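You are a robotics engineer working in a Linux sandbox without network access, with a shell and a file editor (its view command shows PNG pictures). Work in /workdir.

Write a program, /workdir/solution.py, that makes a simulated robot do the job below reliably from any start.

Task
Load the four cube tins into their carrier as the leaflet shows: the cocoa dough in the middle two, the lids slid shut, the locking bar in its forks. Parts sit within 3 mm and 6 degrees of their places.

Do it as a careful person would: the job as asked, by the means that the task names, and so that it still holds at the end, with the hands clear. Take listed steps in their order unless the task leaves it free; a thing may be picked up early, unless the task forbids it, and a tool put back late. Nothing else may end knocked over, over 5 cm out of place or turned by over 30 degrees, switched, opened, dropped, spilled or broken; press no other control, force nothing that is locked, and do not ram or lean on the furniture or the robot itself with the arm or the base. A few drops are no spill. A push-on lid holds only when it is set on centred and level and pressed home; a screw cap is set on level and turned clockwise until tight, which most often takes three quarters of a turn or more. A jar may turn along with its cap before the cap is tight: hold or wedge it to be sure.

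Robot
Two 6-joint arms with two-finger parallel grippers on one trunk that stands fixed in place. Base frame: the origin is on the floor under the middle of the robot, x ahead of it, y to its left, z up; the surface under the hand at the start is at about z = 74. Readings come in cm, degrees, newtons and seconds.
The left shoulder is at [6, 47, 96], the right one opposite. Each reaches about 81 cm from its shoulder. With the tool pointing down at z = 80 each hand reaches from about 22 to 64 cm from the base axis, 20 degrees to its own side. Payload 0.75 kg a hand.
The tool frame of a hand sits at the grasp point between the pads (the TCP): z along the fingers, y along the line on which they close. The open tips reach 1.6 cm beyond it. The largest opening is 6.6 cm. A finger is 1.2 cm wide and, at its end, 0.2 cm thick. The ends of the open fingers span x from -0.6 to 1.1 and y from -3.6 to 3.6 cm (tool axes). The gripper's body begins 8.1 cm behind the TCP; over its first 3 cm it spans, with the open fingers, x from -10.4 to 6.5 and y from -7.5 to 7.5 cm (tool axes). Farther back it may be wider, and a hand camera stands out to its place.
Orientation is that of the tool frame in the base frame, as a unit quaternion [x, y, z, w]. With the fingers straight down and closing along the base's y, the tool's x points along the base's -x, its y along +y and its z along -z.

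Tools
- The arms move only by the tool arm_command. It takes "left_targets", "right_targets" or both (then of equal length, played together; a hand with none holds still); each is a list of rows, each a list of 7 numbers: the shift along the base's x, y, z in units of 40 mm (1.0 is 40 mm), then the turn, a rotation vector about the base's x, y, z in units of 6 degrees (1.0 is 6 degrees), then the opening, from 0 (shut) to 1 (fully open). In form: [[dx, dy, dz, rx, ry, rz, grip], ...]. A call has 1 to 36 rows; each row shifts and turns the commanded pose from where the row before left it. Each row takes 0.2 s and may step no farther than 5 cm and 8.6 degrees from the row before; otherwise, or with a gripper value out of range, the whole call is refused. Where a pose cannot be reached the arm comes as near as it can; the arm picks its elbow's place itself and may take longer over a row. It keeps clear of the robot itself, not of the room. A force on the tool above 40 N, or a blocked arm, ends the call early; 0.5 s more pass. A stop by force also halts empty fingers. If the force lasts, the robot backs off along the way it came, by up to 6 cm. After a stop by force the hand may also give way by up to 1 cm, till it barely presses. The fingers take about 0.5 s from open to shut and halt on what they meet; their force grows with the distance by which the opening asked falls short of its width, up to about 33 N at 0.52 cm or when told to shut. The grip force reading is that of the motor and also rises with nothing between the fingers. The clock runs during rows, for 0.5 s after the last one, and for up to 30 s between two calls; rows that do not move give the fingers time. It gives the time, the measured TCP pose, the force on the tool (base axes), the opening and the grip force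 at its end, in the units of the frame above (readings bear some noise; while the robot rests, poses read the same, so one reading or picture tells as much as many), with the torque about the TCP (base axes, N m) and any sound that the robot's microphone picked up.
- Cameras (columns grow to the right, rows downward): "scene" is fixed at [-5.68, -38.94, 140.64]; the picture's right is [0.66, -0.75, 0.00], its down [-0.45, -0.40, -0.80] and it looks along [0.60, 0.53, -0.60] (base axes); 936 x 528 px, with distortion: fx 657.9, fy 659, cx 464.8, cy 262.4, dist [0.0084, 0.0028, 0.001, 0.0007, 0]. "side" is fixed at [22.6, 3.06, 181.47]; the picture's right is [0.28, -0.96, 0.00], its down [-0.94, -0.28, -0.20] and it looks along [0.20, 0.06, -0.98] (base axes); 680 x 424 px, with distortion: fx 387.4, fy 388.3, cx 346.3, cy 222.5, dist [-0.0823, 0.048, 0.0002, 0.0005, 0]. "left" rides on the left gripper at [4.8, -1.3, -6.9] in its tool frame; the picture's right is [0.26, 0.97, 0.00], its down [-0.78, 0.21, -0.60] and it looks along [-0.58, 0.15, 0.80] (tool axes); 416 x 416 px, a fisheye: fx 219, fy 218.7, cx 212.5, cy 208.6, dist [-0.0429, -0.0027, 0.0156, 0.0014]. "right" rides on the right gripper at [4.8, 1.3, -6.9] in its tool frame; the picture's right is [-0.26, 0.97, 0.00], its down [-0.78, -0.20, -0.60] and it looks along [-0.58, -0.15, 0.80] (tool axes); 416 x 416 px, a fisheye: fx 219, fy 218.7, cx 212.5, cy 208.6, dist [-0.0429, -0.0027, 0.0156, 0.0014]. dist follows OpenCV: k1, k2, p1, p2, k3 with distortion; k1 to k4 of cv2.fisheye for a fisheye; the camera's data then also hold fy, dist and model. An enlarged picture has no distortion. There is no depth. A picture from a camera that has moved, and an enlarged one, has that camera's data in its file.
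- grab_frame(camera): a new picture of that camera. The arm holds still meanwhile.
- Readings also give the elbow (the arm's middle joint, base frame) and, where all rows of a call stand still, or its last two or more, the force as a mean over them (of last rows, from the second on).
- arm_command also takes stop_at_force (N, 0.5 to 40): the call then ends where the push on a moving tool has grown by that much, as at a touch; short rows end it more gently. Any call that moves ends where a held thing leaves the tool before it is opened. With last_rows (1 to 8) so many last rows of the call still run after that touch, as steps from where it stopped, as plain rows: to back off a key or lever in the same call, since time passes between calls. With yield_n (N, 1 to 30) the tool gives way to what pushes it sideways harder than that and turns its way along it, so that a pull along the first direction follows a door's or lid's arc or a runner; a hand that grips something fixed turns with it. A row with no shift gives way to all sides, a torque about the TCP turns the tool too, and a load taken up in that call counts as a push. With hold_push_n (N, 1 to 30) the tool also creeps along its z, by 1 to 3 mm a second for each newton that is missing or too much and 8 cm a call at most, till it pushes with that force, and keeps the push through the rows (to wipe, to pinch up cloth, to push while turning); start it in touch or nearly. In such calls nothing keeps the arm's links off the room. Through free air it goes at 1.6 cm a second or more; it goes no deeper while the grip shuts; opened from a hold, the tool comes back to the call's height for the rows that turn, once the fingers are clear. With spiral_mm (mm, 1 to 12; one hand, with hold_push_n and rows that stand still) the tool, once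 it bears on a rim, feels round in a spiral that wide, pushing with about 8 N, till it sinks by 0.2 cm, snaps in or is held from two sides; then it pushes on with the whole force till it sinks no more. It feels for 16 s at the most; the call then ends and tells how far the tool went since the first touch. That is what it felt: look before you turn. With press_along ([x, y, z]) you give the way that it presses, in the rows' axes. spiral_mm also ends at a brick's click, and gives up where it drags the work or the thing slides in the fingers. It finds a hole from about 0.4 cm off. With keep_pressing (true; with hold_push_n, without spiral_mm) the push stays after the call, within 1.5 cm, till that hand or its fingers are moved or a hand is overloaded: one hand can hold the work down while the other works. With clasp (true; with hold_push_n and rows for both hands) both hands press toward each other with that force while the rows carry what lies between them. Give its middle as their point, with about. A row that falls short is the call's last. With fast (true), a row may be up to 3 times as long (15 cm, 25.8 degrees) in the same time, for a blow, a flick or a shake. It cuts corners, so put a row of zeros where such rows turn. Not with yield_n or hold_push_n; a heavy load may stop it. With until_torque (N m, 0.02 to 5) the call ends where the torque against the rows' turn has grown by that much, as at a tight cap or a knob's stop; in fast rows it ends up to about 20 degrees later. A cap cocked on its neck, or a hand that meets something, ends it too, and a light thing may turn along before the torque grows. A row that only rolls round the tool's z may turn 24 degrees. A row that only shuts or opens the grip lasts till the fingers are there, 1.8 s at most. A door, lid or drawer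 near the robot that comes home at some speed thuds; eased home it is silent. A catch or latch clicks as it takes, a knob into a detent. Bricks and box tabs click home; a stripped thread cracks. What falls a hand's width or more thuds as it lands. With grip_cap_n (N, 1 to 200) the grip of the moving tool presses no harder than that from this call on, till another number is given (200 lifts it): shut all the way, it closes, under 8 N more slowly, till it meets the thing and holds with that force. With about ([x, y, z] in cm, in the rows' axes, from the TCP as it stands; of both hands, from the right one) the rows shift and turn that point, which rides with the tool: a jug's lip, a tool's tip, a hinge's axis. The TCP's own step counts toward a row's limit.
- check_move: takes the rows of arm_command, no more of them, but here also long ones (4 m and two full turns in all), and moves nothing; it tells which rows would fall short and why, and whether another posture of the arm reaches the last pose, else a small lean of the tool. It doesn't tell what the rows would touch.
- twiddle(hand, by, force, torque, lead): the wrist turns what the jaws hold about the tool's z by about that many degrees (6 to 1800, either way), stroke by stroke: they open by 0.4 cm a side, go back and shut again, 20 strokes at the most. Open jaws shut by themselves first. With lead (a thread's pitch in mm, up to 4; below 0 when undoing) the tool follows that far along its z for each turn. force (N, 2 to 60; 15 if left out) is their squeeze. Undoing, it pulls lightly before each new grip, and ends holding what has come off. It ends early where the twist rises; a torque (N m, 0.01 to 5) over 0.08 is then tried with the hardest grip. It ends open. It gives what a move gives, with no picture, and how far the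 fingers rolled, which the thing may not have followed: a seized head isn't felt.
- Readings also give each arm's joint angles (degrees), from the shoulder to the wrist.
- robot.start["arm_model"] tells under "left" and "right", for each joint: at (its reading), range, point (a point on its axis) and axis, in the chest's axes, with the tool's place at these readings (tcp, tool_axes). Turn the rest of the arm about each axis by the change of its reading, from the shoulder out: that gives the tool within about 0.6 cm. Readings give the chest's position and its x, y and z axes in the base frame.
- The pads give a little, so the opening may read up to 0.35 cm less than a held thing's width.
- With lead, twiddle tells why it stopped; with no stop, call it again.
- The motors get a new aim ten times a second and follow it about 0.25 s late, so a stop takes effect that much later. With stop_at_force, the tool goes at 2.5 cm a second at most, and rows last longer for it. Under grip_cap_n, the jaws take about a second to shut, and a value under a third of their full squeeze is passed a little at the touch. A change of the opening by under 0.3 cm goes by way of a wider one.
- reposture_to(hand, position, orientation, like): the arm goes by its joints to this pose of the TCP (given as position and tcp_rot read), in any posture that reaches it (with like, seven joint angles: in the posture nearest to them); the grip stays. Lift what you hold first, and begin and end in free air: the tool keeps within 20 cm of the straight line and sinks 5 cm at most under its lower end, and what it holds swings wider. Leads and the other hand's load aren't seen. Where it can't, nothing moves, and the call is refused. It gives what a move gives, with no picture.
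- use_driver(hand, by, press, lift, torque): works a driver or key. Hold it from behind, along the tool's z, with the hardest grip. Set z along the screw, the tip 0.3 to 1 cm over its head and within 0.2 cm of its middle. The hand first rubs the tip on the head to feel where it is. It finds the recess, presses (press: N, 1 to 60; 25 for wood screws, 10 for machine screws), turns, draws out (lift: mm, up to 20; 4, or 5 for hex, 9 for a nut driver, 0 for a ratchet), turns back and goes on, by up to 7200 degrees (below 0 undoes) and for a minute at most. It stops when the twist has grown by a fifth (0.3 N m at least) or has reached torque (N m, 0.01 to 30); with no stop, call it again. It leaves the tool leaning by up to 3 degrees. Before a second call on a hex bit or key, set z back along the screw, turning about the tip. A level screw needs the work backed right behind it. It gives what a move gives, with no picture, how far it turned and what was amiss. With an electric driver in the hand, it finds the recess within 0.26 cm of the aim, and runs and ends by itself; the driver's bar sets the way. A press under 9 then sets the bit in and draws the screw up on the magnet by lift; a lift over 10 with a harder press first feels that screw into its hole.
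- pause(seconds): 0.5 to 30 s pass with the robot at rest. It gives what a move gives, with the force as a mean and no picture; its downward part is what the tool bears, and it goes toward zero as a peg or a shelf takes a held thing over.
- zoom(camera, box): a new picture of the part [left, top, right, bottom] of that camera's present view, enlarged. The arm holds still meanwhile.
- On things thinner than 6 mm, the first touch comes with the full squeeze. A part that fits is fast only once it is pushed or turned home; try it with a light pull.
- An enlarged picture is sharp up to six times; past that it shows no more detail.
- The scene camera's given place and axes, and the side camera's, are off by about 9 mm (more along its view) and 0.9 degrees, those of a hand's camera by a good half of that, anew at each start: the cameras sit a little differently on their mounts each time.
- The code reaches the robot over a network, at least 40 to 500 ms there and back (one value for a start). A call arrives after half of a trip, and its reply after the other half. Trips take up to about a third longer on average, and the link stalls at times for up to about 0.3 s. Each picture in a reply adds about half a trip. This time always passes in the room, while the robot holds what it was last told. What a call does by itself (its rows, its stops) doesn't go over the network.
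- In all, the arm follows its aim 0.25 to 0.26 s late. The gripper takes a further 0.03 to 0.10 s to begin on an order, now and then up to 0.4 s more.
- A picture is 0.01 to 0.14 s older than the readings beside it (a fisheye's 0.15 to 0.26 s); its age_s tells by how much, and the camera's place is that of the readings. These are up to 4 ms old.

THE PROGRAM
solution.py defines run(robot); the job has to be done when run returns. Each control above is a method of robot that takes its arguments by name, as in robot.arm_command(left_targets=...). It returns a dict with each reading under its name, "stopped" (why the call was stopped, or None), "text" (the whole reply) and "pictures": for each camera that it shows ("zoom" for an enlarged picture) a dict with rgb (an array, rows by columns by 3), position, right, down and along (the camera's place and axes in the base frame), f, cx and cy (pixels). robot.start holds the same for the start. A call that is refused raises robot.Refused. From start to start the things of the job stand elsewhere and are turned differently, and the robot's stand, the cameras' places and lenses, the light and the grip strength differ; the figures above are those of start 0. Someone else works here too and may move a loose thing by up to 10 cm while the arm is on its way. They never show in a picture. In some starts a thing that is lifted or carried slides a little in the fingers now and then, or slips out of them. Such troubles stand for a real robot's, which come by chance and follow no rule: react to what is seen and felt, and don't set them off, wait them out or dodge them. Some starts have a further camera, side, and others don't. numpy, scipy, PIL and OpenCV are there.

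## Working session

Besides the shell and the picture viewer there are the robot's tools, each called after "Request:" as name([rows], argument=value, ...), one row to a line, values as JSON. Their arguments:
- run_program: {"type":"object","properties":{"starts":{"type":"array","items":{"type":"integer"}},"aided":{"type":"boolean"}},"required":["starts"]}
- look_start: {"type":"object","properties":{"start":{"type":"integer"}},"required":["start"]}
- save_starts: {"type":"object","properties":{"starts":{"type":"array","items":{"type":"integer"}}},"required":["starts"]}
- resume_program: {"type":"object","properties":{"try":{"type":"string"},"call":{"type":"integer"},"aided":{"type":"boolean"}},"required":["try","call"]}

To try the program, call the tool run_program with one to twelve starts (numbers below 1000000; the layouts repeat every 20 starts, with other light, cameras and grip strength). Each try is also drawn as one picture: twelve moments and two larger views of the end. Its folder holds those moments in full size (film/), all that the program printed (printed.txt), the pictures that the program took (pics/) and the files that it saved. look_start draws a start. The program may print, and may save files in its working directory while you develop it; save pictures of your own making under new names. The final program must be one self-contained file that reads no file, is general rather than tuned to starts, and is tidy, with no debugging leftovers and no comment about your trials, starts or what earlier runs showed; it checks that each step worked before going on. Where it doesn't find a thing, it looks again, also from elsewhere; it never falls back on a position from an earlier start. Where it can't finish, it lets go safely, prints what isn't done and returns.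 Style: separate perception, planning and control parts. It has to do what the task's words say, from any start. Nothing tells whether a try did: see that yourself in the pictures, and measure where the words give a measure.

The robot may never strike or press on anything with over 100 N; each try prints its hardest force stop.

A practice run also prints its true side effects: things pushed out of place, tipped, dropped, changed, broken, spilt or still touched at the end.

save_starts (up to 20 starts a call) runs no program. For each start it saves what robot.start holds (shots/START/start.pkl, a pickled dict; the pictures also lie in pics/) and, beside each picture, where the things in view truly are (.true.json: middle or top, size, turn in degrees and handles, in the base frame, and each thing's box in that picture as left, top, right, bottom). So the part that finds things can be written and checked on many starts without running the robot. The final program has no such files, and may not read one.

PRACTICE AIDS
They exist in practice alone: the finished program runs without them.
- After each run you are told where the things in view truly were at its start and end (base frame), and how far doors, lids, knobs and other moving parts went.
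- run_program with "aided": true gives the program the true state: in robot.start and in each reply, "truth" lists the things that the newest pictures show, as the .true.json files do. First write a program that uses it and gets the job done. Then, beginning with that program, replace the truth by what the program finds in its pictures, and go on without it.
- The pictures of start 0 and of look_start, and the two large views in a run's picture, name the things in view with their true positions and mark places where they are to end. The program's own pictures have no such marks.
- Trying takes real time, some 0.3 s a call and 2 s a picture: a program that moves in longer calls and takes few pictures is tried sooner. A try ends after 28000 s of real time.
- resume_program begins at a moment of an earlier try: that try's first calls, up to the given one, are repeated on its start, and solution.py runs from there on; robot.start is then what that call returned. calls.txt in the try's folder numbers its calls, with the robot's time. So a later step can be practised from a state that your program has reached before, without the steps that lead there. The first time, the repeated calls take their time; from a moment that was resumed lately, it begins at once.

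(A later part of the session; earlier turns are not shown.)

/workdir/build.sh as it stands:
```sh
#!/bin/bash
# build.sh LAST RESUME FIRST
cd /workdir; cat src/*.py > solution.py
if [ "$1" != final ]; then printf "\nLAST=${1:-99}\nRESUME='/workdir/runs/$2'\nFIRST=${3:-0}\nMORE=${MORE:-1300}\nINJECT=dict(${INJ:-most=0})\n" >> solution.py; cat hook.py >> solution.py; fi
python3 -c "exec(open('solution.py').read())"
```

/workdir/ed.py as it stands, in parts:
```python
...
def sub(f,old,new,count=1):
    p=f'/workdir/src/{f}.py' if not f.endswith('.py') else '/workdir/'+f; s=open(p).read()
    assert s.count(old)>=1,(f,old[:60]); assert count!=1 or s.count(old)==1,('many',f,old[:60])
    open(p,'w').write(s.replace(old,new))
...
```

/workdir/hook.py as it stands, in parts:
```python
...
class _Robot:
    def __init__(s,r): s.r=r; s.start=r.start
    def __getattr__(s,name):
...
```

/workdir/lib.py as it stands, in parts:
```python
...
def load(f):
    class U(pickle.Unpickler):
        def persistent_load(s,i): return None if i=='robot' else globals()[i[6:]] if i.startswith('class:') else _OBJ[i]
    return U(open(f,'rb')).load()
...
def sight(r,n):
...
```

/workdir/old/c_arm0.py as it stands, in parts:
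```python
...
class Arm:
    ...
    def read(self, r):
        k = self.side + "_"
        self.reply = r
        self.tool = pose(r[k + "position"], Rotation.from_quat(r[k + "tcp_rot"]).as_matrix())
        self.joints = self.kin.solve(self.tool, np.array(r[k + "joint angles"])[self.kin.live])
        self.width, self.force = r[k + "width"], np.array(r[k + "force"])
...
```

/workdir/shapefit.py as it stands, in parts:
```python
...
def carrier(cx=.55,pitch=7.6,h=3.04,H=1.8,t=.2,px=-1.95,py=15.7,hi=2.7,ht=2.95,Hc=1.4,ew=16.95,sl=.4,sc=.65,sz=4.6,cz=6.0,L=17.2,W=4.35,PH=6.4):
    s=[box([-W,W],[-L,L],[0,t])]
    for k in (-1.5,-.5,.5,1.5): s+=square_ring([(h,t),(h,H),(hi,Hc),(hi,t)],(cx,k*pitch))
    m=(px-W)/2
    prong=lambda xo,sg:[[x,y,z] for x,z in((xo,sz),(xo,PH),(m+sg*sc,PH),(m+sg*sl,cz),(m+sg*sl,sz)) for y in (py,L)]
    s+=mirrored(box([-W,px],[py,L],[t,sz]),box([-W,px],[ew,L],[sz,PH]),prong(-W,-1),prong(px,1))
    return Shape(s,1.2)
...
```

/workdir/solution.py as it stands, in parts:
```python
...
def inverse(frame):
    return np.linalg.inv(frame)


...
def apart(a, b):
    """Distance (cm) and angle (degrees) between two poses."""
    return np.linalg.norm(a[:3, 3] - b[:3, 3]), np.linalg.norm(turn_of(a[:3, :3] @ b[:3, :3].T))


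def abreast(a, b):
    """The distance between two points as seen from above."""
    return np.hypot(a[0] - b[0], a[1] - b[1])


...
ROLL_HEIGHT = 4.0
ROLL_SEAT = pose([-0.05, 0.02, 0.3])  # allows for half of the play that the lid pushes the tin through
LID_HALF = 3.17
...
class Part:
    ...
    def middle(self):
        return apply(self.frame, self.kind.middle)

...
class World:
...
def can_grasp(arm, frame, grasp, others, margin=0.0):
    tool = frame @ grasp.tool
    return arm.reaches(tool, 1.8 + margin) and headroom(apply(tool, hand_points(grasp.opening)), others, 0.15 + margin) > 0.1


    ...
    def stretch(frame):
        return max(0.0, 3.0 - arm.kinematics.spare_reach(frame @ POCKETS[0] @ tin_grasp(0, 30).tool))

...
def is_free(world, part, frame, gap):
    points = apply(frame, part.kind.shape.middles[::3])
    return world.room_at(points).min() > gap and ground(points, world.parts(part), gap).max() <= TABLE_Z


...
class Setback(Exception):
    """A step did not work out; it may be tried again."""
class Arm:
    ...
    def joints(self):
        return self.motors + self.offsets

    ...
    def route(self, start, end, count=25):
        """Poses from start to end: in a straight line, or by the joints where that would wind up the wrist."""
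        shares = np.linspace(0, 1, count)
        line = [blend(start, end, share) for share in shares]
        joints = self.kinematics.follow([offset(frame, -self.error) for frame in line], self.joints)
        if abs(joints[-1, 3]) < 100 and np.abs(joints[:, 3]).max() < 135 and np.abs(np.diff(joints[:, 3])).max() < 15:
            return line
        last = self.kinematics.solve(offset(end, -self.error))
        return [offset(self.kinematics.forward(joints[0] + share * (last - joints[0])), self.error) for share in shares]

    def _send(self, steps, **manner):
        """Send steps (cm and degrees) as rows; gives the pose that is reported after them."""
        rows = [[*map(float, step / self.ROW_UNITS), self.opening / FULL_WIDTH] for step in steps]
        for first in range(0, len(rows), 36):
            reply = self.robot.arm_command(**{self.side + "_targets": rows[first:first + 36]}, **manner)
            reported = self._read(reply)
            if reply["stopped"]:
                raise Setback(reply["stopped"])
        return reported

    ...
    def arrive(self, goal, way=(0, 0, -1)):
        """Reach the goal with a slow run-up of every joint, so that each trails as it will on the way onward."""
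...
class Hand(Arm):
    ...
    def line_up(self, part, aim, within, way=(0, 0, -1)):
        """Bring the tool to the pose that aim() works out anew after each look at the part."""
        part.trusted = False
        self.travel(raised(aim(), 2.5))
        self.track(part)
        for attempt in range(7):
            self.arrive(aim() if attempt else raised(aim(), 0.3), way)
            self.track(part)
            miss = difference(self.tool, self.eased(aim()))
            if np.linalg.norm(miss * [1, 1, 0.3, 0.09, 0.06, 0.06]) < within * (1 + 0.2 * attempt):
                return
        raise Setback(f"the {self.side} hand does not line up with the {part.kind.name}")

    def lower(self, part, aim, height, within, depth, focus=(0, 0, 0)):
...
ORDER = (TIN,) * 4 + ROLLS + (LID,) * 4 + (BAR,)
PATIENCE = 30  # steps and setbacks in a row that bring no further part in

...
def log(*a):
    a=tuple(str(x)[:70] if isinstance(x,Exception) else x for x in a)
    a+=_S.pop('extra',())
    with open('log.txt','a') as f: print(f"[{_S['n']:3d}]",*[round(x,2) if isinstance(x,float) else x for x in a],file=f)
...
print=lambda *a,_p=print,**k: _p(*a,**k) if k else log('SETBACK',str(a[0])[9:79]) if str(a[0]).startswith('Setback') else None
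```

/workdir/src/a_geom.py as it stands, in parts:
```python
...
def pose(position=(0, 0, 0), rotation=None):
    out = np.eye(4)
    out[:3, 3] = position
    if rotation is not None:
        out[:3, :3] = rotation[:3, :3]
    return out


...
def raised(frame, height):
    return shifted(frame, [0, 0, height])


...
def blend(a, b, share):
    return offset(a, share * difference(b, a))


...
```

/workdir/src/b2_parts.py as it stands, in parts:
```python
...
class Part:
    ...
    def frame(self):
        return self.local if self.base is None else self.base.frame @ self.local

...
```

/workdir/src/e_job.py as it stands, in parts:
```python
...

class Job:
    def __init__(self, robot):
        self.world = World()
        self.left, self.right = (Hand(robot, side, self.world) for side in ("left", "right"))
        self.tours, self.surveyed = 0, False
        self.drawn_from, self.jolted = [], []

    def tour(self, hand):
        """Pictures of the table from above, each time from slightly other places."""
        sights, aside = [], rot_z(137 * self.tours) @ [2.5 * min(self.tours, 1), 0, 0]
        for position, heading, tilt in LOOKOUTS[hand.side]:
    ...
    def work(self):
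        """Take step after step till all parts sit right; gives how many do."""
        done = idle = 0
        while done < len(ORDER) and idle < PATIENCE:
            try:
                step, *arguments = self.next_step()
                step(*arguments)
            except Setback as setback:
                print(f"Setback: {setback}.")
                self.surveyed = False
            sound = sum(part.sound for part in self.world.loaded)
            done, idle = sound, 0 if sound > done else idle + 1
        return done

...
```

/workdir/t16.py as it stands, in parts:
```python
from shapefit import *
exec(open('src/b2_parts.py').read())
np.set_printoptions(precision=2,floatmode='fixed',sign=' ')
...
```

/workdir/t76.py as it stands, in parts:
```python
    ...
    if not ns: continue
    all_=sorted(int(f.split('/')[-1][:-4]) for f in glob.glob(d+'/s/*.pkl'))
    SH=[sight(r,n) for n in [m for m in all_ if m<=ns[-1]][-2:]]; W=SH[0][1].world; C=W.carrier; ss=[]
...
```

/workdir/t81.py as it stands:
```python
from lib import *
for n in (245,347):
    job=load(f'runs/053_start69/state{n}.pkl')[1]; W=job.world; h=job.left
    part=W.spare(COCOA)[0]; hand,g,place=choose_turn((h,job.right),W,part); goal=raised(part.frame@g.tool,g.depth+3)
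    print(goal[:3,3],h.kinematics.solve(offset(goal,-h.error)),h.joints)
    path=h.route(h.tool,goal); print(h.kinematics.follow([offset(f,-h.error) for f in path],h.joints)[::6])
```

```bash
cd /workdir && export OMP_NUM_THREADS=1 OPENBLAS_NUM_THREADS=1 && python3 - <<'E'
from ed import *
sub('b2_parts','pose([-0.05, 0.02, 0.3])  # allows for half of the play that the lid pushes the tin through','pose([-0.03, 0, 0.3])  # a little short, as the lid pushes the tin on through its play')
sub('e_job','PATIENCE = 30','PATIENCE = 40')
sub('d1_arm','''        if abs(joints[-1, 3]) < 100 and np.abs(joints[:, 3]).max() < 135 and np.abs(np.diff(joints[:, 3])).max() < 15:
''','''        smooth = (np.abs(np.diff(joints[:, [3, 5]], axis=0)) < [15, 90]).all()
        if smooth and abs(joints[-1, 3]) < 100 and np.abs(joints[:, 3]).max() < 135:
''')
sub('d2_hand','''        for attempt in range(7):
            self.arrive(aim() if attempt else raised(aim(), 0.3), way)
''','''        goal = raised(aim(), 0.3)
        for attempt in range(7):
            self.arrive(goal, way)
''')
sub('d2_hand','''                return
        raise Setback(f"the {self.side} hand does not line up''','''                return
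            goal = blend(goal, aim(), 1.0 if attempt < 2 else 0.5)
        raise Setback(f"the {self.side} hand does not line up''')
E
python3 t81.py | head -6; ./build.sh final; python3 -m pyflakes solution.py 2>&1 | head; python3 - <<'E'
import re,ast
s=open('/workdir/solution.py').read(); t=ast.parse(s)
names=[n.name for n in ast.walk(t) if isinstance(n,(ast.FunctionDef,ast.ClassDef))]+[x.id for n in t.body if isinstance(n,ast.Assign) for x in ast.walk(n.targets[0]) if isinstance(x,ast.Name)]
print('unused',[n for n in set(names) if len(re.findall(r'\b'+n+r'\b',re.sub(r'""".*?"""','',s,flags=re.S)))<2])
stored={n.attr for n in ast.walk(t) if isinstance(n,ast.Attribute) and isinstance(n.ctx,ast.Store)}; loaded={n.attr for n in ast.walk(t) if isinstance(n,ast.Attribute) and isinstance(n.ctx,ast.Load)}
print('attrs',stored-loaded, 'longest',max(map(len,s.splitlines())), [w for w in ('truth','open(','pickle','trial','debug','practice') if w in s])
E
sed -n '1,/^class View/p' src/a_geom.py
```

```text
[ 50.40  12.40  83.32] [  38.10   57.67   39.88   -0.02   88.45 -146.12] [ 12.46 -15.55 120.83  -3.66  64.33  13.40]
[[  12.45  -15.54  120.81   -3.65   64.33   13.39]
 [  18.87    2.77  100.57   -2.75   70.36  -26.48]
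 [  25.29   21.07   80.33   -1.84   76.39  -66.36]
 [  31.70   39.38   60.10   -0.93   82.43 -106.24]
 [  38.11   57.68   39.87   -0.02   88.45 -146.11]]
python3.13: No module named pyflakes
unused ['rays']
attrs set() longest 133 ['open(']
import copy
import itertools
from collections import namedtuple

import cv2
import numpy as np
from scipy import ndimage, optimize
from scipy.spatial import ConvexHull
from scipy.spatial.transform import Rotation


# ============================================================================
# Geometry: rigid poses (4 x 4, cm), cameras, arm kinematics
# ============================================================================

def rotvec(degrees):
    return Rotation.from_rotvec(np.asarray(degrees, float), degrees=True).as_matrix()


def rot_x(angle):
    return rotvec([angle, 0, 0])


def rot_y(angle):
    return rotvec([0, angle, 0])


def rot_z(angle):
    return rotvec([0, 0, angle])


def turn_of(rotation):
    """Rotation vector (degrees) of a rotation or a pose."""
    return Rotation.from_matrix(rotation[:3, :3]).as_rotvec(degrees=True)


def pose(position=(0, 0, 0), rotation=None):
    out = np.eye(4)
    out[:3, 3] = position
    if rotation is not None:
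        out[:3, :3] = rotation[:3, :3]
    return out


def inverse(frame):
    return np.linalg.inv(frame)


def apply(frame, points):
    return np.asarray(points, float) @ frame[:3, :3].T + frame[:3, 3]


def shifted(frame, shift):
    return pose(frame[:3, 3] + shift, frame)


def raised(frame, height):
    return shifted(frame, [0, 0, height])


def yaw_of(frame):
    """The heading of a frame, told by its y axis, which is the one that parts topple about."""
    return np.degrees(np.arctan2(-frame[0, 1], frame[1, 1]))


def lean_of(frame):
    return np.degrees(np.arccos(np.clip(frame[2, 2], -1, 1)))


def wrap(angle, period=360.0):
    return (angle + period / 2) % period - period / 2


def apart(a, b):
    """Distance (cm) and angle (degrees) between two poses."""
    return np.linalg.norm(a[:3, 3] - b[:3, 3]), np.linalg.norm(turn_of(a[:3, :3] @ b[:3, :3].T))


def abreast(a, b):
    """The distance between two points as seen from above."""
    return np.hypot(a[0] - b[0], a[1] - b[1])


def difference(a, b):
    """The shift and the turn about its own origin that take pose b to pose a."""
    return np.r_[a[:3, 3] - b[:3, 3], turn_of(a[:3, :3] @ b[:3, :3].T)]


def offset(frame, change):
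    return pose(frame[:3, 3] + change[:3], rotvec(change[3:]) @ frame[:3, :3])


def blend(a, b, share):
    return offset(a, share * difference(b, a))


def unit(vectors):
    vectors = np.asarray(vectors, float)
    return vectors / np.maximum(np.linalg.norm(vectors, axis=-1, keepdims=True), 1e-12)


def tool_rotation(heading, tilt):
    """Fingers leaning by tilt from straight down toward heading, closing on a level line."""
    return rot_z(heading) @ rot_y(-tilt) @ np.diag([-1.0, 1.0, -1.0])


def angle_about(axis, a, b):
    """The turn about the axis that brings vector a nearest to vector b."""
    return np.degrees(np.arctan2(axis @ np.cross(a, b), a @ b - (a @ axis) * (b @ axis)))


class Kinematics:
    """The six turning joints of one arm, from the robot's own arm model. The last three meet in the wrist."""

    def __init__(self, model, chest):
        self.live = [i for i, axis in enumerate(model["axis"]) if np.linalg.norm(axis) > 0.5]
        self.at = np.array(model["at"], float)[self.live]
        self.limits = np.array(model["range"], float)[self.live]
        self.points = apply(chest, np.array(model["point"], float)[self.live])
        self.axes = unit(np.array(model["axis"], float)[self.live] @ chest[:3, :3].T)
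        self.home = chest @ pose(model["tcp"], Rotation.from_matrix(np.array(model["tool_axes"], float).T).as_matrix())
        self.shoulder, elbow, self.wrist = self.points[[1, 2, 4]]
        self.upper_arm, self.forearm = elbow - self.shoulder, self.wrist - elbow
        self.lengths = np.linalg.norm([self.upper_arm, self.forearm], axis=1)
        self.wrist_in_tool = apply(inverse(self.home), self.wrist)

    def forward(self, joints):
        frame = np.eye(4)
        for turn, point in zip(rotvec(self.axes * (joints - self.at)[:, None]), self.points):
            frame = frame @ pose(point - turn @ point, turn)
        return frame @ self.home

    def solve(self, goal, near=(0,) * 6):
        """The joints for a tool pose; of the wrist's two postures, the one whose roll is nearer to the given one."""
        axes, (upper, lower) = self.axes, self.lengths
        stretch = apply(goal, self.wrist_in_tool) - self.shoulder
        bend = np.degrees(np.arccos(np.clip((stretch @ stretch - upper ** 2 - lower ** 2) / (2 * upper * lower), -1, 1)))
        turns = np.zeros(6)
        turns[0] = angle_about(axes[0], self.wrist - self.shoulder, stretch)
        turns[2] = bend - angle_about(axes[2], self.upper_arm, self.forearm)
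        swing, _, elbow = rotvec(axes[:3] * turns[:3, None])
        turns[1] = angle_about(axes[1], self.upper_arm + elbow @ self.forearm, swing.T @ stretch)
        rest = (swing @ rotvec(axes[1] * turns[1]) @ elbow).T @ goal[:3, :3] @ self.home[:3, :3].T
        roll = self.at[3] + angle_about(axes[3], axes[5], rest @ axes[5])
        turns[3] = near[3] + wrap(roll - near[3], 180) - self.at[3]
        for joint, other in ((4, 5), (5, 4)):
            rest = rotvec(axes[joint - 1] * turns[joint - 1]).T @ rest
            turns[joint] = wrap(self.at[joint] + angle_about(axes[joint], axes[other], rest @ axes[other])) - self.at[joint]
        return self.at + turns

    def spare_reach(self, goal):
        """How much farther (cm) the wrist could get from the shoulder."""
        return self.lengths.sum() - np.linalg.norm(apply(goal, self.wrist_in_tool) - self.shoulder)

    def at_ease(self, joints):
        """Whether the joints are well within their ranges."""
        margins = [5, 2, 5, 40, 5, 12]
        return ((joints > self.limits[:, 0] + margins) & (joints < self.limits[:, 1] - margins)).all()

    def follow(self, frames, joints):
        """The joints all along a chain of tool poses."""
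        return np.array(list(itertools.accumulate(frames, lambda near, frame: self.solve(frame, near), initial=joints))[1:])


class View:
```

```bash
cd /workdir && python3 - <<'E'
s=open('src/a_geom.py').read()
a=s.index('class View:')
s='''"""Load four cube tins into their carrier: tins, then dough rolls, then sliding lids, then the locking bar.

Perception fits models of the parts to the edges in the hand cameras' pictures. Planning chooses grasps and free places.
Control lines the hands up by sight. The job takes one step at a time, looks whether it worked, and surveys the table
anew after a setback. Lengths are in cm and angles in degrees.
"""

'''+s[:a]+'''class View:
    """A hand camera's picture with its fisheye lens; frame is the camera's pose as the robot reports it."""

    def __init__(self, picture):
        self.rgb = np.asarray(picture["rgb"])
        self.height, self.width = self.rgb.shape[:2]
        axes = np.array([picture["right"], picture["down"], picture["along"]], float).T
        self.frame = pose(picture["position"], Rotation.from_matrix(axes).as_matrix())
        self.focal = np.array([picture["f"], picture["fy"]], float)
        self.centre = np.array([picture["cx"], picture["cy"]], float)
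        self.bend = np.r_[np.array(picture["dist"], float)[::-1], 1.0]
        self.tones = np.log(cv2.GaussianBlur(self.rgb.astype(np.float32), (0, 0), 0.7) + 60)
        yellow = np.log(cv2.GaussianBlur(self.rgb.astype(np.float32), (0, 0), 1.0) + 6) @ np.float32([-1.4, 2.4, -1])
        self.yellow = yellow - np.median(yellow[(self.rgb.max(2) > 60) & (np.abs(yellow) < 0.3)])

    def stress_tint(self):
        """Make the borders between tints stand out, for a dark part in the shade."""
        self.tones = self.tones + np.clip(self.yellow, -0.15, 0.15)[..., None] * np.float32([-0.7, 1.0, -0.3])

    def shows(self, pixels, border=4):
        inside = ((pixels > border) & (pixels < [self.width - border - 1, self.height - border - 1])).all(-1)
        return inside & (np.linalg.norm((pixels - self.centre) / self.focal, axis=-1) < 1.03)

    @staticmethod
    def sample(image, pixels):
        return cv2.remap(image, pixels.astype(np.float32), None, cv2.INTER_LINEAR, borderMode=cv2.BORDER_REPLICATE)

    def project(self, points):
        """Pixels of points given in the camera's frame."""
        points = np.asarray(points, float)
        radius = np.maximum(np.hypot(points[..., :1], points[..., 1:2]), 1e-9)
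        angle = np.minimum(np.arctan2(radius, points[..., 2:]), 1.5)
        return points[..., :2] / radius * (angle * np.polyval(self.bend, angle ** 2)) * self.focal + self.centre
'''
import glob,pickle,sys,collections
sys.argv=['x']
from lib import *
c=collections.Counter()
seen=set()
for d in sorted(glob.glob('runs/0[3-5]*'))[::-1]:
    k=d.split('start')[-1]
    if k in seen: continue
    fs=sorted(glob.glob(d+'/s/*.pkl'))
    if len(fs)<7: continue
    seen.add(k)
    for f in (fs[0],fs[6]):
        try: p=load(f)['pic']
        except Exception as e: continue
        c[p.get('model'),'fy' in p,len(p['dist'])]+=1
print(len(seen),c)
if len(c)==1: open('src/a_geom.py','w').write(s)
E
./build.sh final; grep -n "open(" solution.py; awk 'length>130' solution.py; sed -n '45,200p' src/b2_parts.py | grep -n '#\|"""'; grep -n ' #' solution.py
```

```text
99 Counter({('fisheye', True, 4): 198})
1407:    def is_open(place):
        if apart(place, origin)[0] < leash and stretch(place) < stretch(carrier.frame) - 1.3 and is_free(world, carrier, place, 1.0):
    grasps = [lid_grasp(side, tilt) for sides in ((90, 0, -90), (65, -65, 115, -115)) for tilt in range(10, 46, 5) for side in sides]
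                    if can_grasp(giver, place @ inverse(grasp.tipping), grasp, others) and can_grasp(taker, place, taking, others):
    stands = sorted(itertools.product(spots, range(-20, 91, 5)), key=lambda stand: abreast(stand[0], middle) + 0.2 * abs(stand[1]))
            fix = max(fix, self.world.locate(sight, part, wider, self.load), key=lambda other: other.support + 0.05 * (other is fix))
                hand = self.left if abreast(guess.middle, self.left.kinematics.shoulder) < 66 or guess.middle[1] > 0 else self.right
33:    """A finger's wedge in the tool frame, shut, from its tip back to depth behind the grasp point."""
45:    """A sort of part.
50:    """
63:        """The way of resting that is nearest to the pose."""
67:        """The pose with that rotation which has the middle over the point and the lowest corner at the height."""
88:    """A part on the table, or riding on a base: local is where it is on that, seat where it belongs.
92:    """
114:        """A level frame, and the corners in it of boxes that hold the part's solids."""
124:    """The height of the tallest thing under each point or within the margin of it."""
482:ROLL_SEAT = pose([-0.03, 0, 0.3])  # a little short, as the lid pushes the tin on through its play
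1115:ROLL_LANDING = (0, 0, -2.9)  # a roll that lands leaning comes to rest over this point of its axis
1116:OVER_ROLL = (0.7, -0.7, 6.0)  # from a roll's top to where the camera sees into the tin
1118:BAR_TRAIL = 21.0  # a bar that is drawn by its end pivots about the point this far behind
1661:        if part.kind is BAR:  # its edges tell little of the hand's height, and nothing of the place along it
1894:PATIENCE = 40  # steps and setbacks in a row that bring no further part in
```

```bash
cd /workdir && python3 - <<'E'
from ed import *
sub('c_plan','''        if apart(place, origin)[0] < leash and stretch(place) < stretch(carrier.frame) - 1.3 and is_free(world, carrier, place, 1.0):
''','''        helps = stretch(place) < stretch(carrier.frame) - 1.3
        if helps and apart(place, origin)[0] < leash and is_free(world, carrier, place, 1.0):
''')
sub('c_plan','''(65, -65, 115, -115)) for tilt in''','''(65, -65, 115, -115))
              for tilt in''')
sub('c_plan','''                    if can_grasp(giver, place @ inverse(grasp.tipping), grasp, others) and can_grasp(taker, place, taking, others):
''','''                    if (can_grasp(giver, place @ inverse(grasp.tipping), grasp, others)
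                            and can_grasp(taker, place, taking, others)):
''')
sub('c_plan','''range(-20, 91, 5)), key=''','''range(-20, 91, 5)),
                    key=''')
sub('d2_hand','''self.load), key=lambda other: other.support + 0.05''','''self.load),
                      key=lambda other: other.support + 0.05''')
sub('e_job','''                hand = self.left if abreast(guess.middle, self.left.kinematics.shoulder) < 66 or guess.middle[1] > 0 else self.right
''','''                on_left = abreast(guess.middle, self.left.kinematics.shoulder) < 66 or guess.middle[1] > 0
                hand = self.left if on_left else self.right
''')
sub('d1_arm','''            reply = self.robot.arm_command(**{self.side + "_targets": rows[first:first + 36]}, **manner)
''','''            try:
                reply = self.robot.arm_command(**{self.side + "_targets": rows[first:first + 36]}, **manner)
            except self.robot.Refused as refusal:
                raise Setback(f"a move was refused: {refusal}") from refusal
''')
sub('e_job','''

class Job:''','''TROUBLES = (Setback, ValueError, IndexError)  # a fit to a picture that shows too little can fail outright


class Job:''')
s=open('src/e_job.py').read().replace('except Setback as setback','except TROUBLES as setback'); open('src/e_job.py','w').write(s)
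sub('hook.py',"s.r=r; s.start=r.start","s.r=r; s.start=r.start; s.Refused=r.Refused")
E
./build.sh final; grep -n "TROUBLES" -B1 -A1 solution.py; wc -l solution.py; cp -r src src_054
```

```text
1902-PATIENCE = 40  # steps and setbacks in a row that bring no further part in
1903:TROUBLES = (Setback, ValueError, IndexError)  # a fit to a picture that shows too little can fail outright
1904-
--
2189-                step(*arguments)
2190:            except TROUBLES as setback:
2191-                print(f"Setback: {setback}.")
--
2203-                    break
2204:                except TROUBLES as setback:
2205-                    print(f"Setback: {setback}.")
2220 solution.py
```

Request:
run_program(starts=[4100,4101,4102,4103,4104,4105,4106,4107,4108,4109])

```text
start 4100: the program ran to its end; ended at 1323 s after 698 calls; force stops 0; side effects: none; picture: runs/054_start4100/film.png
truly, at the start (base frame, cm): tin carrier middle [60.7, 17.5, 77.2], turned -86.0 degrees; cube tin middle [43.7, 40.1, 76.7], turned -114.0 degrees; frozen plain dough roll middle [47.2, 25.8, 76.4], turned -85.0 degrees; sliding lid middle [42.2, -5.7, 75.4], turned -110.0 degrees; cube tin middle [47.6, 48.8, 76.7], turned -84.0 degrees; frozen cocoa dough roll middle [48.5, 11.8, 76.4], turned -15.0 degrees; sliding lid middle [40.8, -15.8, 75.4], turned -113.0 degrees; cube tin middle [54.4, 40.8, 76.7], turned -92.0 degrees; frozen cocoa dough roll middle [49.1, 4.8, 76.4], turned 55.0 degrees; sliding lid middle [64.9, -8.4, 75.4], turned -103.0 degrees; cube tin middle [57.4, 54.0, 76.7], turned -98.0 degrees; frozen plain dough roll middle [47.9, 18.8, 76.4], turned 125.0 degrees; sliding lid middle [53.2, -9.7, 75.4], turned -67.0 degrees; locking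 bar middle [68.6, 20.2, 74.8], turned -88.0 degrees; valve cage middle [46.5, -28.5, 75.5], turned -90.0 degrees; valve ball middle [48.5, -36.1, 75.5], turned -90.0 degrees
truly, at the end (base frame, cm): tin carrier middle [57.6, 19.4, 77.2], turned -86.0 degrees; cube tin middle [58.5, 15.6, 77.1], turned -86.0 degrees; frozen plain dough roll middle [59.1, 8.0, 76.7], turned -106.0 degrees; sliding lid middle [58.9, 7.9, 80.5], turned -86.0 degrees; cube tin middle [57.9, 23.1, 77.1], turned -86.0 degrees; frozen cocoa dough roll middle [58.3, 15.5, 76.7], turned -36.0 degrees; sliding lid middle [58.3, 15.5, 80.5], turned -86.0 degrees; cube tin middle [57.3, 30.8, 77.1], turned -86.0 degrees; frozen cocoa dough roll middle [57.8, 23.2, 76.7], turned 34.0 degrees; sliding lid middle [57.2, 30.7, 80.5], turned -86.0 degrees; cube tin middle [59.0, 8.0, 77.1], turned -86.0 degrees; frozen plain dough roll middle [57.2, 30.8, 76.7], turned 101.0 degrees; sliding lid middle [57.8, 23.1, 80.5], turned -86.0 degrees; locking bar middle [54.4, 19.2, 79.2], turned -86.0 degrees; valve cage middle [46.5, -28.5, 75.5], turned -90.0 degrees; filling spout middle [45.9, -40.7, 76.7], turned -90.0 degrees
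Setback: stopped in row 2 (left hand): the held thing left the tool; the commanded pose is now the measured one.
Setback: the lid slipped out of the fingers.
Setback: the lid is not where it was.
Done: the tins are filled, shut and locked in their carrier.

start 4101: the program ran to its end; ended at 1330 s after 779 calls; force stops 0; side effects: none; picture: runs/054_start4101/film.png
truly, at the start (base frame, cm): tin carrier middle [58.7, 17.1, 77.2], turned -93.0 degrees; cube tin middle [40.3, 35.2, 76.7], turned -90.0 degrees; frozen plain dough roll middle [42.8, 25.5, 76.4], turned -90.0 degrees; sliding lid middle [42.9, -5.3, 75.4], turned -99.0 degrees; cube tin middle [34.1, 43.2, 76.7], turned -86.0 degrees; frozen cocoa dough roll middle [42.7, 11.5, 76.4], turned -20.0 degrees; sliding lid middle [33.4, -7.4, 75.4], turned -86.0 degrees; cube tin middle [59.2, 39.2, 76.7], turned -90.0 degrees; frozen cocoa dough roll middle [42.7, 4.5, 76.4], turned 50.0 degrees; sliding lid middle [54.0, -6.4, 75.4], turned -81.0 degrees; cube tin middle [47.9, 43.5, 76.7], turned -99.0 degrees; frozen plain dough roll middle [42.8, 18.5, 76.4], turned 120.0 degrees; sliding lid middle [65.7, -15.6, 75.4], turned -86.0 degrees; locking bar middle [69.1, 15.2, 74.8], turned -85.0 degrees; dough tray middle [42.8, 15.0, 74.4], turned -90.0 degrees; valve cage middle [46.5, -28.5, 75.5], turned -90.0 degrees
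truly, at the end (base frame, cm): tin carrier middle [58.8, 17.0, 77.2], turned -93.0 degrees; cube tin middle [59.6, 20.7, 77.1], turned -93.0 degrees; frozen plain dough roll middle [58.9, 5.5, 76.7], turned -138.0 degrees; sliding lid middle [59.1, 13.1, 80.5], turned -93.0 degrees; cube tin middle [59.2, 13.2, 77.1], turned -93.0 degrees; frozen cocoa dough roll middle [59.1, 13.1, 76.7], turned -48.0 degrees; sliding lid middle [58.7, 5.5, 80.5], turned -93.0 degrees; cube tin middle [58.8, 5.5, 77.1], turned -93.0 degrees; frozen cocoa dough roll middle [59.5, 20.8, 76.7], turned 20.0 degrees; sliding lid middle [59.5, 20.7, 80.5], turned -93.0 degrees; cube tin middle [60.0, 28.4, 77.1], turned -93.0 degrees; frozen plain dough roll middle [59.9, 28.4, 76.7], turned 93.0 degrees; sliding lid middle [59.9, 28.3, 80.5], turned -93.0 degrees; locking bar middle [55.6, 17.1, 79.2], turned -93.0 degrees; valve cage middle [46.5, -28.5, 75.5], turned -90.0 degrees; filling spout middle [45.9, -40.7, 76.7], turned -90.0 degrees
Setback: the lid is not where it was.
Setback: stopped in row 8 (left hand): the held thing left the tool; the commanded pose is now the measured one.
Setback: the bar slipped out of the fingers.
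Done: the tins are filled, shut and locked in their carrier.

start 4102: the program ran to its end; ended at 1079 s after 613 calls; force stops 0; side effects: none; picture: runs/054_start4102/film.png
truly, at the start (base frame, cm): tin carrier middle [57.6, 17.1, 77.2], turned -98.0 degrees; cube tin middle [43.0, 39.6, 76.7], turned -119.0 degrees; frozen plain dough roll middle [44.8, 29.1, 76.4], turned -97.0 degrees; sliding lid middle [42.1, -1.3, 75.4], turned -93.0 degrees; cube tin middle [39.8, 50.1, 76.7], turned -54.0 degrees; frozen cocoa dough roll middle [43.1, 15.2, 76.4], turned -27.0 degrees; sliding lid middle [38.9, -16.7, 75.4], turned -88.0 degrees; cube tin middle [65.0, 45.0, 76.7], turned -110.0 degrees; frozen cocoa dough roll middle [42.2, 8.3, 76.4], turned 43.0 degrees; sliding lid middle [54.0, -6.7, 75.4], turned -98.0 degrees; cube tin middle [56.2, 44.0, 76.7], turned -88.0 degrees; frozen plain dough roll middle [43.9, 22.1, 76.4], turned 113.0 degrees; sliding lid middle [65.7, -14.7, 75.4], turned -112.0 degrees; locking bar middle [71.0, 22.9, 74.8], turned -95.0 degrees; dough tray middle [43.5, 18.7, 74.4], turned -97.0 degrees; valve cage middle [46.5, -28.5, 75.5], turned -90.0 degrees
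truly, at the end (base frame, cm): tin carrier middle [58.1, 16.9, 77.2], turned -98.0 degrees; cube tin middle [59.2, 20.6, 77.1], turned -98.0 degrees; frozen plain dough roll middle [57.1, 5.4, 76.7], turned -105.0 degrees; sliding lid middle [56.9, 5.5, 80.5], turned -98.0 degrees; cube tin middle [58.1, 13.1, 77.1], turned -98.0 degrees; sliding lid middle [58.0, 13.0, 80.5], turned -98.0 degrees; cube tin middle [60.3, 28.1, 77.1], turned -98.0 degrees; frozen cocoa dough roll middle [59.2, 20.5, 76.7], turned 11.0 degrees; sliding lid middle [59.1, 20.6, 80.5], turned -97.0 degrees; cube tin middle [57.1, 5.5, 77.1], turned -98.0 degrees; frozen plain dough roll middle [60.2, 28.1, 76.7], turned 80.0 degrees; sliding lid middle [60.1, 28.1, 80.5], turned -97.0 degrees; locking bar middle [54.9, 17.5, 79.2], turned -98.0 degrees; valve cage middle [46.5, -28.5, 75.5], turned -90.0 degrees; filling spout middle [45.9, -40.7, 76.7], turned -90.0 degrees; valve ball middle [48.5, -36.1, 75.5], turned -90.0 degrees
Setback: the tin is not where it was.
Done: the tins are filled, shut and locked in their carrier.

start 4103: the program ran to its end; ended at 1202 s after 678 calls; force stops 0; side effects: none; picture: runs/054_start4103/film.png
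truly, at the start (base frame, cm): tin carrier middle [60.0, 17.8, 77.2], turned -92.0 degrees; cube tin middle [42.3, 39.4, 76.7], turned -87.0 degrees; frozen plain dough roll middle [44.5, 29.6, 76.4], turned -91.0 degrees; sliding lid middle [46.5, -6.0, 75.4], turned -94.0 degrees; cube tin middle [42.9, 52.2, 76.7], turned -97.0 degrees; frozen cocoa dough roll middle [44.3, 15.6, 76.4], turned -21.0 degrees; sliding lid middle [41.6, -16.0, 75.4], turned -57.0 degrees; cube tin middle [65.0, 44.5, 76.7], turned -75.0 degrees; frozen cocoa dough roll middle [44.2, 8.6, 76.4], turned 49.0 degrees; sliding lid middle [59.7, -6.0, 75.4], turned -120.0 degrees; cube tin middle [62.3, 54.0, 76.7], turned -90.0 degrees; frozen plain dough roll middle [44.4, 22.6, 76.4], turned 119.0 degrees; sliding lid middle [55.6, -17.4, 75.4], turned -112.0 degrees; locking bar middle [68.2, 19.8, 74.8], turned -87.0 degrees; valve cage middle [46.5, -28.5, 75.5], turned -90.0 degrees; dough tray middle [44.3, 19.1, 74.4], turned -91.0 degrees
truly, at the end (base frame, cm): tin carrier middle [59.7, 18.0, 77.2], turned -94.0 degrees; cube tin middle [60.0, 14.1, 77.1], turned -94.0 degrees; frozen plain dough roll middle [59.5, 6.4, 76.7], turned -96.0 degrees; sliding lid middle [59.3, 6.4, 80.5], turned -94.0 degrees; cube tin middle [60.6, 21.7, 77.1], turned -94.0 degrees; frozen cocoa dough roll middle [59.9, 14.1, 76.7], turned -51.0 degrees; sliding lid middle [59.9, 14.1, 80.5], turned -94.0 degrees; cube tin middle [61.2, 29.3, 77.1], turned -94.0 degrees; frozen cocoa dough roll middle [60.6, 21.7, 76.7], turned 20.0 degrees; sliding lid middle [60.4, 21.7, 80.5], turned -93.0 degrees; cube tin middle [59.4, 6.5, 77.1], turned -94.0 degrees; frozen plain dough roll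 middle [61.0, 29.3, 76.7], turned 88.0 degrees; sliding lid middle [61.0, 29.3, 80.5], turned -94.0 degrees; locking bar middle [56.5, 18.3, 79.2], turned -94.0 degrees; valve cage middle [46.5, -28.5, 75.5], turned -90.0 degrees; filling spout middle [45.9, -40.7, 76.7], turned -90.0 degrees
Setback: the tin is not where it was.
Done: the tins are filled, shut and locked in their carrier.

start 4104: the program ran to its end; ended at 1175 s after 622 calls; force stops 0; side effects: none; picture: runs/054_start4104/film.png
truly, at the start (base frame, cm): tin carrier middle [62.6, 16.8, 77.2], turned -89.0 degrees; cube tin middle [41.7, 39.1, 76.7], turned -106.0 degrees; frozen plain dough roll middle [49.0, 27.9, 76.4], turned -110.0 degrees; sliding lid middle [45.8, -5.2, 75.4], turned -119.0 degrees; cube tin middle [40.5, 50.9, 76.7], turned -123.0 degrees; frozen cocoa dough roll middle [44.3, 14.7, 76.4], turned -40.0 degrees; sliding lid middle [46.4, -16.0, 75.4], turned -68.0 degrees; cube tin middle [50.6, 39.2, 76.7], turned -88.0 degrees; frozen cocoa dough roll middle [41.9, 8.1, 76.4], turned 30.0 degrees; sliding lid middle [58.0, -5.7, 75.4], turned -94.0 degrees; cube tin middle [64.7, 48.3, 76.7], turned -54.0 degrees; frozen plain dough roll middle [46.6, 21.3, 76.4], turned 100.0 degrees; sliding lid middle [62.8, -16.8, 75.4], turned -113.0 degrees; locking bar middle [69.8, 24.3, 74.8], turned -88.0 degrees; valve cage middle [46.5, -28.5, 75.5], turned -90.0 degrees; valve ball middle [48.5, -36.1, 75.5], turned -90.0 degrees
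truly, at the end (base frame, cm): tin carrier middle [59.8, 18.3, 77.2], turned -96.0 degrees; cube tin middle [60.0, 14.4, 77.1], turned -96.0 degrees; frozen plain dough roll middle [59.0, 6.8, 76.7], turned -117.0 degrees; sliding lid middle [59.0, 6.9, 80.5], turned -96.0 degrees; cube tin middle [59.1, 6.9, 77.1], turned -96.0 degrees; frozen cocoa dough roll middle [59.8, 14.5, 76.7], turned -75.0 degrees; sliding lid middle [60.7, 22.0, 80.5], turned -96.0 degrees; cube tin middle [60.8, 22.0, 77.1], turned -96.0 degrees; frozen cocoa dough roll middle [60.7, 21.9, 76.7], turned -1.0 degrees; sliding lid middle [59.9, 14.4, 80.5], turned -96.0 degrees; cube tin middle [61.6, 29.5, 77.1], turned -96.0 degrees; frozen plain dough roll middle [61.6, 29.6, 76.7], turned 68.0 degrees; sliding lid middle [61.5, 29.5, 80.5], turned -96.0 degrees; locking bar middle [56.7, 18.7, 79.2], turned -96.0 degrees; valve cage middle [46.5, -28.5, 75.5], turned -90.0 degrees; filling spout middle [45.9, -40.7, 76.7], turned -90.0 degrees
Done: the tins are filled, shut and locked in their carrier.

start 4105: the program ran to its end; ended at 4418 s after 2024 calls; force stops 0; side effects: none; picture: runs/054_start4105/film.png
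truly, at the start (base frame, cm): tin carrier middle [59.2, 16.5, 77.2], turned -88.0 degrees; cube tin middle [41.3, 41.2, 76.7], turned -85.0 degrees; frozen plain dough roll middle [45.9, 31.0, 76.4], turned -95.0 degrees; sliding lid middle [44.7, -1.8, 75.4], turned -110.0 degrees; cube tin middle [41.8, 50.7, 76.7], turned -101.0 degrees; frozen cocoa dough roll middle [44.7, 17.0, 76.4], turned -25.0 degrees; sliding lid middle [42.9, -13.9, 75.4], turned -69.0 degrees; cube tin middle [57.2, 40.7, 76.7], turned -74.0 degrees; frozen cocoa dough roll middle [44.1, 10.1, 76.4], turned 45.0 degrees; sliding lid middle [55.8, -6.4, 75.4], turned -91.0 degrees; cube tin middle [60.5, 51.6, 76.7], turned -115.0 degrees; frozen plain dough roll middle [45.3, 24.0, 76.4], turned 115.0 degrees; sliding lid middle [55.3, -16.6, 75.4], turned -59.0 degrees; locking bar middle [67.8, 12.0, 74.8], turned -90.0 degrees; dough tray middle [45.0, 20.5, 74.4], turned -95.0 degrees; valve cage middle [46.5, -28.5, 75.5], turned -90.0 degrees
truly, at the end (base frame, cm): 
Setback: the fingers did not close on the bar.
Setback: the tin is not where it was.
Setback: the fingertips meet nothing at the bar.
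Setback: the fingertips meet nothing at the bar.
Setback: the left hand did not get where it was sent.
Setback: the carrier is not seen.
Setback: the carrier is not seen.
Setback: the right arm is too short for a move.
Setback: the carrier is not seen.
Setback: the carrier is not seen.
Setback: the carrier is not seen.
Setback: the carrier is not seen.
Setback: the right arm is too short for a move.
Setback: the carrier is not seen.
Setback: the carrier is not seen.
Setback: the right arm is too short for a move.
Setback: the right arm is too short for a move.
Setback: the right arm is too short for a move.
Setback: the carrier is not seen.
Setback: the carrier is not seen.
Setback: the right arm is too short for a move.
Setback: the carrier is not seen.
Setback: the carrier is not seen.
Setback: the right arm is too short for a move.
Setback: the carrier is not seen.
Setback: the right arm is too short for a move.
Setback: the carrier is not seen.
Setback: the carrier is not seen.
Setback: the right arm is too short for a move.
Setback: the carrier is not seen.
Setback: the right arm is too short for a move.
Setback: the carrier is not seen.
Setback: the carrier is not seen.
Setback: the right arm is too short for a move.
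Not done. Still to go in: bar

start 4106: the program ran to its end; ended at 1407 s after 704 calls; force stops 0; side effects: none; picture: runs/054_start4106/film.png
truly, at the start (base frame, cm): tin carrier middle [61.1, 16.8, 77.2], turned -93.0 degrees; cube tin middle [35.4, 30.6, 76.7], turned -89.0 degrees; frozen plain dough roll middle [46.4, 25.4, 76.4], turned -96.0 degrees; sliding lid middle [41.1, -6.2, 75.4], turned -95.0 degrees; cube tin middle [48.5, 42.4, 76.7], turned -93.0 degrees; frozen cocoa dough roll middle [45.0, 11.5, 76.4], turned -26.0 degrees; sliding lid middle [39.5, -15.6, 75.4], turned -101.0 degrees; cube tin middle [61.3, 39.1, 76.7], turned -92.0 degrees; frozen cocoa dough roll middle [44.3, 4.5, 76.4], turned 44.0 degrees; sliding lid middle [52.7, -6.9, 75.4], turned -94.0 degrees; cube tin middle [64.1, 54.3, 76.7], turned -76.0 degrees; frozen plain dough roll middle [45.7, 18.4, 76.4], turned 114.0 degrees; sliding lid middle [66.4, -17.2, 75.4], turned -105.0 degrees; locking bar middle [69.5, 14.4, 74.8], turned -87.0 degrees; dough tray middle [45.3, 14.9, 74.4], turned -96.0 degrees; valve cage middle [46.5, -28.5, 75.5], turned -90.0 degrees
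truly, at the end (base frame, cm): tin carrier middle [58.6, 18.0, 77.2], turned -91.0 degrees; cube tin middle [58.9, 6.6, 77.1], turned -91.0 degrees; frozen plain dough roll middle [58.9, 6.7, 76.7], turned -97.0 degrees; sliding lid middle [58.8, 6.5, 80.5], turned -91.0 degrees; cube tin middle [59.1, 14.1, 77.1], turned -91.0 degrees; frozen cocoa dough roll middle [59.1, 14.2, 76.7], turned -53.0 degrees; sliding lid middle [59.0, 14.1, 80.5], turned -91.0 degrees; cube tin middle [59.3, 21.7, 77.1], turned -91.0 degrees; frozen cocoa dough roll middle [59.2, 21.7, 76.7], turned 18.0 degrees; sliding lid middle [59.1, 21.8, 80.5], turned -90.0 degrees; cube tin middle [59.4, 29.4, 77.1], turned -91.0 degrees; frozen plain dough roll middle [59.3, 29.4, 76.7], turned 87.0 degrees; sliding lid middle [59.3, 29.3, 80.5], turned -91.0 degrees; locking bar middle [55.4, 18.1, 79.2], turned -91.0 degrees; valve cage middle [46.5, -28.5, 75.5], turned -90.0 degrees; filling spout middle [45.9, -40.7, 76.7], turned -90.0 degrees
Done: the tins are filled, shut and locked in their carrier.

start 4107: the program ran to its end; ended at 1058 s after 577 calls; force stops 0; side effects: none; picture: runs/054_start4107/film.png
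truly, at the start (base frame, cm): tin carrier middle [62.2, 17.7, 77.2], turned -89.0 degrees; cube tin middle [48.3, 39.2, 76.7], turned -101.0 degrees; frozen plain dough roll middle [40.2, 30.0, 76.4], turned -92.0 degrees; sliding lid middle [50.5, 3.6, 75.4], turned -106.0 degrees; cube tin middle [38.6, 41.0, 76.7], turned -61.0 degrees; frozen cocoa dough roll middle [39.8, 16.0, 76.4], turned -22.0 degrees; sliding lid middle [46.6, -20.6, 75.4], turned -95.0 degrees; cube tin middle [59.8, 39.6, 76.7], turned -90.0 degrees; frozen cocoa dough roll middle [39.5, 9.0, 76.4], turned 48.0 degrees; sliding lid middle [47.9, -7.1, 75.4], turned -102.0 degrees; cube tin middle [60.0, 50.0, 76.7], turned -116.0 degrees; frozen plain dough roll middle [40.0, 23.0, 76.4], turned 118.0 degrees; sliding lid middle [63.6, -13.4, 75.4], turned -103.0 degrees; locking bar middle [70.5, 17.0, 74.8], turned -90.0 degrees; dough tray middle [39.9, 19.5, 74.4], turned -92.0 degrees; valve cage middle [46.5, -28.5, 75.5], turned -90.0 degrees
truly, at the end (base frame, cm): tin carrier middle [61.1, 18.0, 77.2], turned -93.0 degrees; cube tin middle [61.5, 14.1, 77.1], turned -93.0 degrees; frozen plain dough roll middle [61.1, 6.5, 76.7], turned -141.0 degrees; sliding lid middle [60.9, 6.5, 80.5], turned -93.0 degrees; cube tin middle [61.1, 6.5, 77.1], turned -93.0 degrees; frozen cocoa dough roll middle [61.4, 14.2, 76.7], turned -50.0 degrees; sliding lid middle [61.8, 21.7, 80.5], turned -93.0 degrees; cube tin middle [62.2, 29.3, 77.1], turned 177.0 degrees; sliding lid middle [61.3, 14.1, 80.5], turned -92.0 degrees; cube tin middle [61.9, 21.7, 77.1], turned -93.0 degrees; frozen plain dough roll middle [62.1, 29.3, 76.7], turned 90.0 degrees; sliding lid middle [62.1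, 29.2, 80.5], turned -93.0 degrees; locking bar middle [57.9, 18.2, 79.2], turned -93.0 degrees; valve cage middle [46.5, -28.5, 75.5], turned -90.0 degrees; filling spout middle [45.9, -40.7, 76.7], turned -90.0 degrees; valve ball middle [48.5, -36.1, 75.5], turned -90.0 degrees
Done: the tins are filled, shut and locked in their carrier.

start 4108: the program ran to its end; ended at 1669 s after 886 calls; force stops 0; side effects: none; picture: runs/054_start4108/film.png
truly, at the start (base frame, cm): tin carrier middle [62.1, 16.4, 77.2], turned -89.0 degrees; cube tin middle [44.4, 40.4, 76.7], turned -82.0 degrees; frozen plain dough roll middle [44.8, 26.6, 76.4], turned -105.0 degrees; sliding lid middle [41.7, -5.4, 75.4], turned -98.0 degrees; cube tin middle [40.2, 51.0, 76.7], turned -118.0 degrees; frozen cocoa dough roll middle [41.2, 13.1, 76.4], turned -35.0 degrees; sliding lid middle [38.3, -15.2, 75.4], turned -66.0 degrees; cube tin middle [59.0, 40.8, 76.7], turned -73.0 degrees; frozen cocoa dough roll middle [39.5, 6.3, 76.4], turned 35.0 degrees; sliding lid middle [66.1, -9.6, 75.4], turned -75.0 degrees; cube tin middle [56.1, 50.0, 76.7], turned -108.0 degrees; frozen plain dough roll middle [43.0, 19.8, 76.4], turned 105.0 degrees; sliding lid middle [57.3, -10.3, 75.4], turned -89.0 degrees; locking bar middle [69.3, 13.2, 74.8], turned -89.0 degrees; dough tray middle [42.1, 16.5, 74.4], turned -105.0 degrees; valve cage middle [46.5, -28.5, 75.5], turned -90.0 degrees
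truly, at the end (base frame, cm): tin carrier middle [60.1, 17.4, 77.2], turned -97.0 degrees; cube tin middle [60.2, 13.6, 77.1], turned -97.0 degrees; frozen plain dough roll middle [59.2, 6.1, 76.7], turned -118.0 degrees; sliding lid middle [59.1, 6.0, 80.5], turned -97.0 degrees; cube tin middle [59.2, 6.0, 77.1], turned -97.0 degrees; frozen cocoa dough roll middle [60.2, 13.6, 76.7], turned -67.0 degrees; sliding lid middle [60.0, 13.5, 80.5], turned -97.0 degrees; cube tin middle [62.0, 28.7, 77.1], turned -97.0 degrees; frozen cocoa dough roll middle [61.0, 21.1, 76.7], turned 6.0 degrees; sliding lid middle [61.9, 28.6, 80.5], turned -97.0 degrees; cube tin middle [61.2, 21.1, 77.1], turned -97.0 degrees; frozen plain dough roll middle [62.0, 28.7, 76.7], turned 72.0 degrees; sliding lid middle [61.0, 21.1, 80.5], turned -96.0 degrees; locking bar middle [56.9, 17.9, 79.2], turned -97.0 degrees; valve cage middle [46.5, -28.5, 75.5], turned -90.0 degrees; filling spout middle [45.9, -40.7, 76.7], turned -90.0 degrees
Setback: stopped in row 11 (left hand): the held thing left the tool; the commanded pose is now the measured one.
Setback: the plain roll slipped out of the fingers.
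Setback: stopped in row 18 (left hand): the held thing left the tool; the commanded pose is now the measured one.
Setback: the lid slipped out of the fingers.
Done: the tins are filled, shut and locked in their carrier.

start 4109: the program ran to its end; ended at 1158 s after 705 calls; force stops 0; side effects: none; picture: runs/054_start4109/film.png
truly, at the start (base frame, cm): tin carrier middle [56.8, 17.6, 77.2], turned -97.0 degrees; cube tin middle [46.0, 39.2, 76.7], turned -91.0 degrees; frozen plain dough roll middle [43.6, 29.7, 76.4], turned -100.0 degrees; sliding lid middle [37.3, -2.1, 75.4], turned -92.0 degrees; cube tin middle [48.0, 54.1, 76.7], turned -84.0 degrees; frozen cocoa dough roll middle [41.3, 15.9, 76.4], turned -30.0 degrees; sliding lid middle [38.3, -15.0, 75.4], turned -91.0 degrees; cube tin middle [61.0, 40.5, 76.7], turned -104.0 degrees; frozen cocoa dough roll middle [40.1, 9.0, 76.4], turned 40.0 degrees; sliding lid middle [55.4, -5.2, 75.4], turned -87.0 degrees; cube tin middle [60.1, 53.5, 76.7], turned -122.0 degrees; frozen plain dough roll middle [42.5, 22.8, 76.4], turned 110.0 degrees; sliding lid middle [65.4, -15.6, 75.4], turned -75.0 degrees; locking bar middle [67.4, 18.6, 74.8], turned -93.0 degrees; dough tray middle [41.9, 19.4, 74.4], turned -100.0 degrees; valve cage middle [46.5, -28.5, 75.5], turned -90.0 degrees
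truly, at the end (base frame, cm): tin carrier middle [56.9, 17.6, 77.2], turned -97.0 degrees; cube tin middle [56.1, 6.1, 77.1], turned -97.0 degrees; frozen plain dough roll middle [56.2, 6.0, 76.7], turned -131.0 degrees; sliding lid middle [56.0, 6.1, 80.5], turned -97.0 degrees; cube tin middle [57.0, 13.7, 77.1], turned -97.0 degrees; frozen cocoa dough roll middle [57.1, 13.6, 76.7], turned -65.0 degrees; sliding lid middle [56.9, 13.6, 80.5], turned -97.0 degrees; cube tin middle [58.8, 28.8, 77.1], turned -96.0 degrees; sliding lid middle [57.7, 21.3, 80.5], turned -95.0 degrees; cube tin middle [57.9, 21.2, 77.1], turned -96.0 degrees; frozen plain dough roll middle [58.8, 28.8, 76.7], turned 79.0 degrees; sliding lid middle [58.7, 28.7, 80.5], turned -96.0 degrees; locking bar middle [53.7, 18.0, 79.2], turned -97.0 degrees; valve cage middle [46.5, -28.5, 75.5], turned -90.0 degrees; filling spout middle [45.9, -40.7, 76.7], turned -90.0 degrees; valve ball middle [48.5, -36.1, 75.5], turned -90.0 degrees
Done: the tins are filled, shut and locked in their carrier.
```

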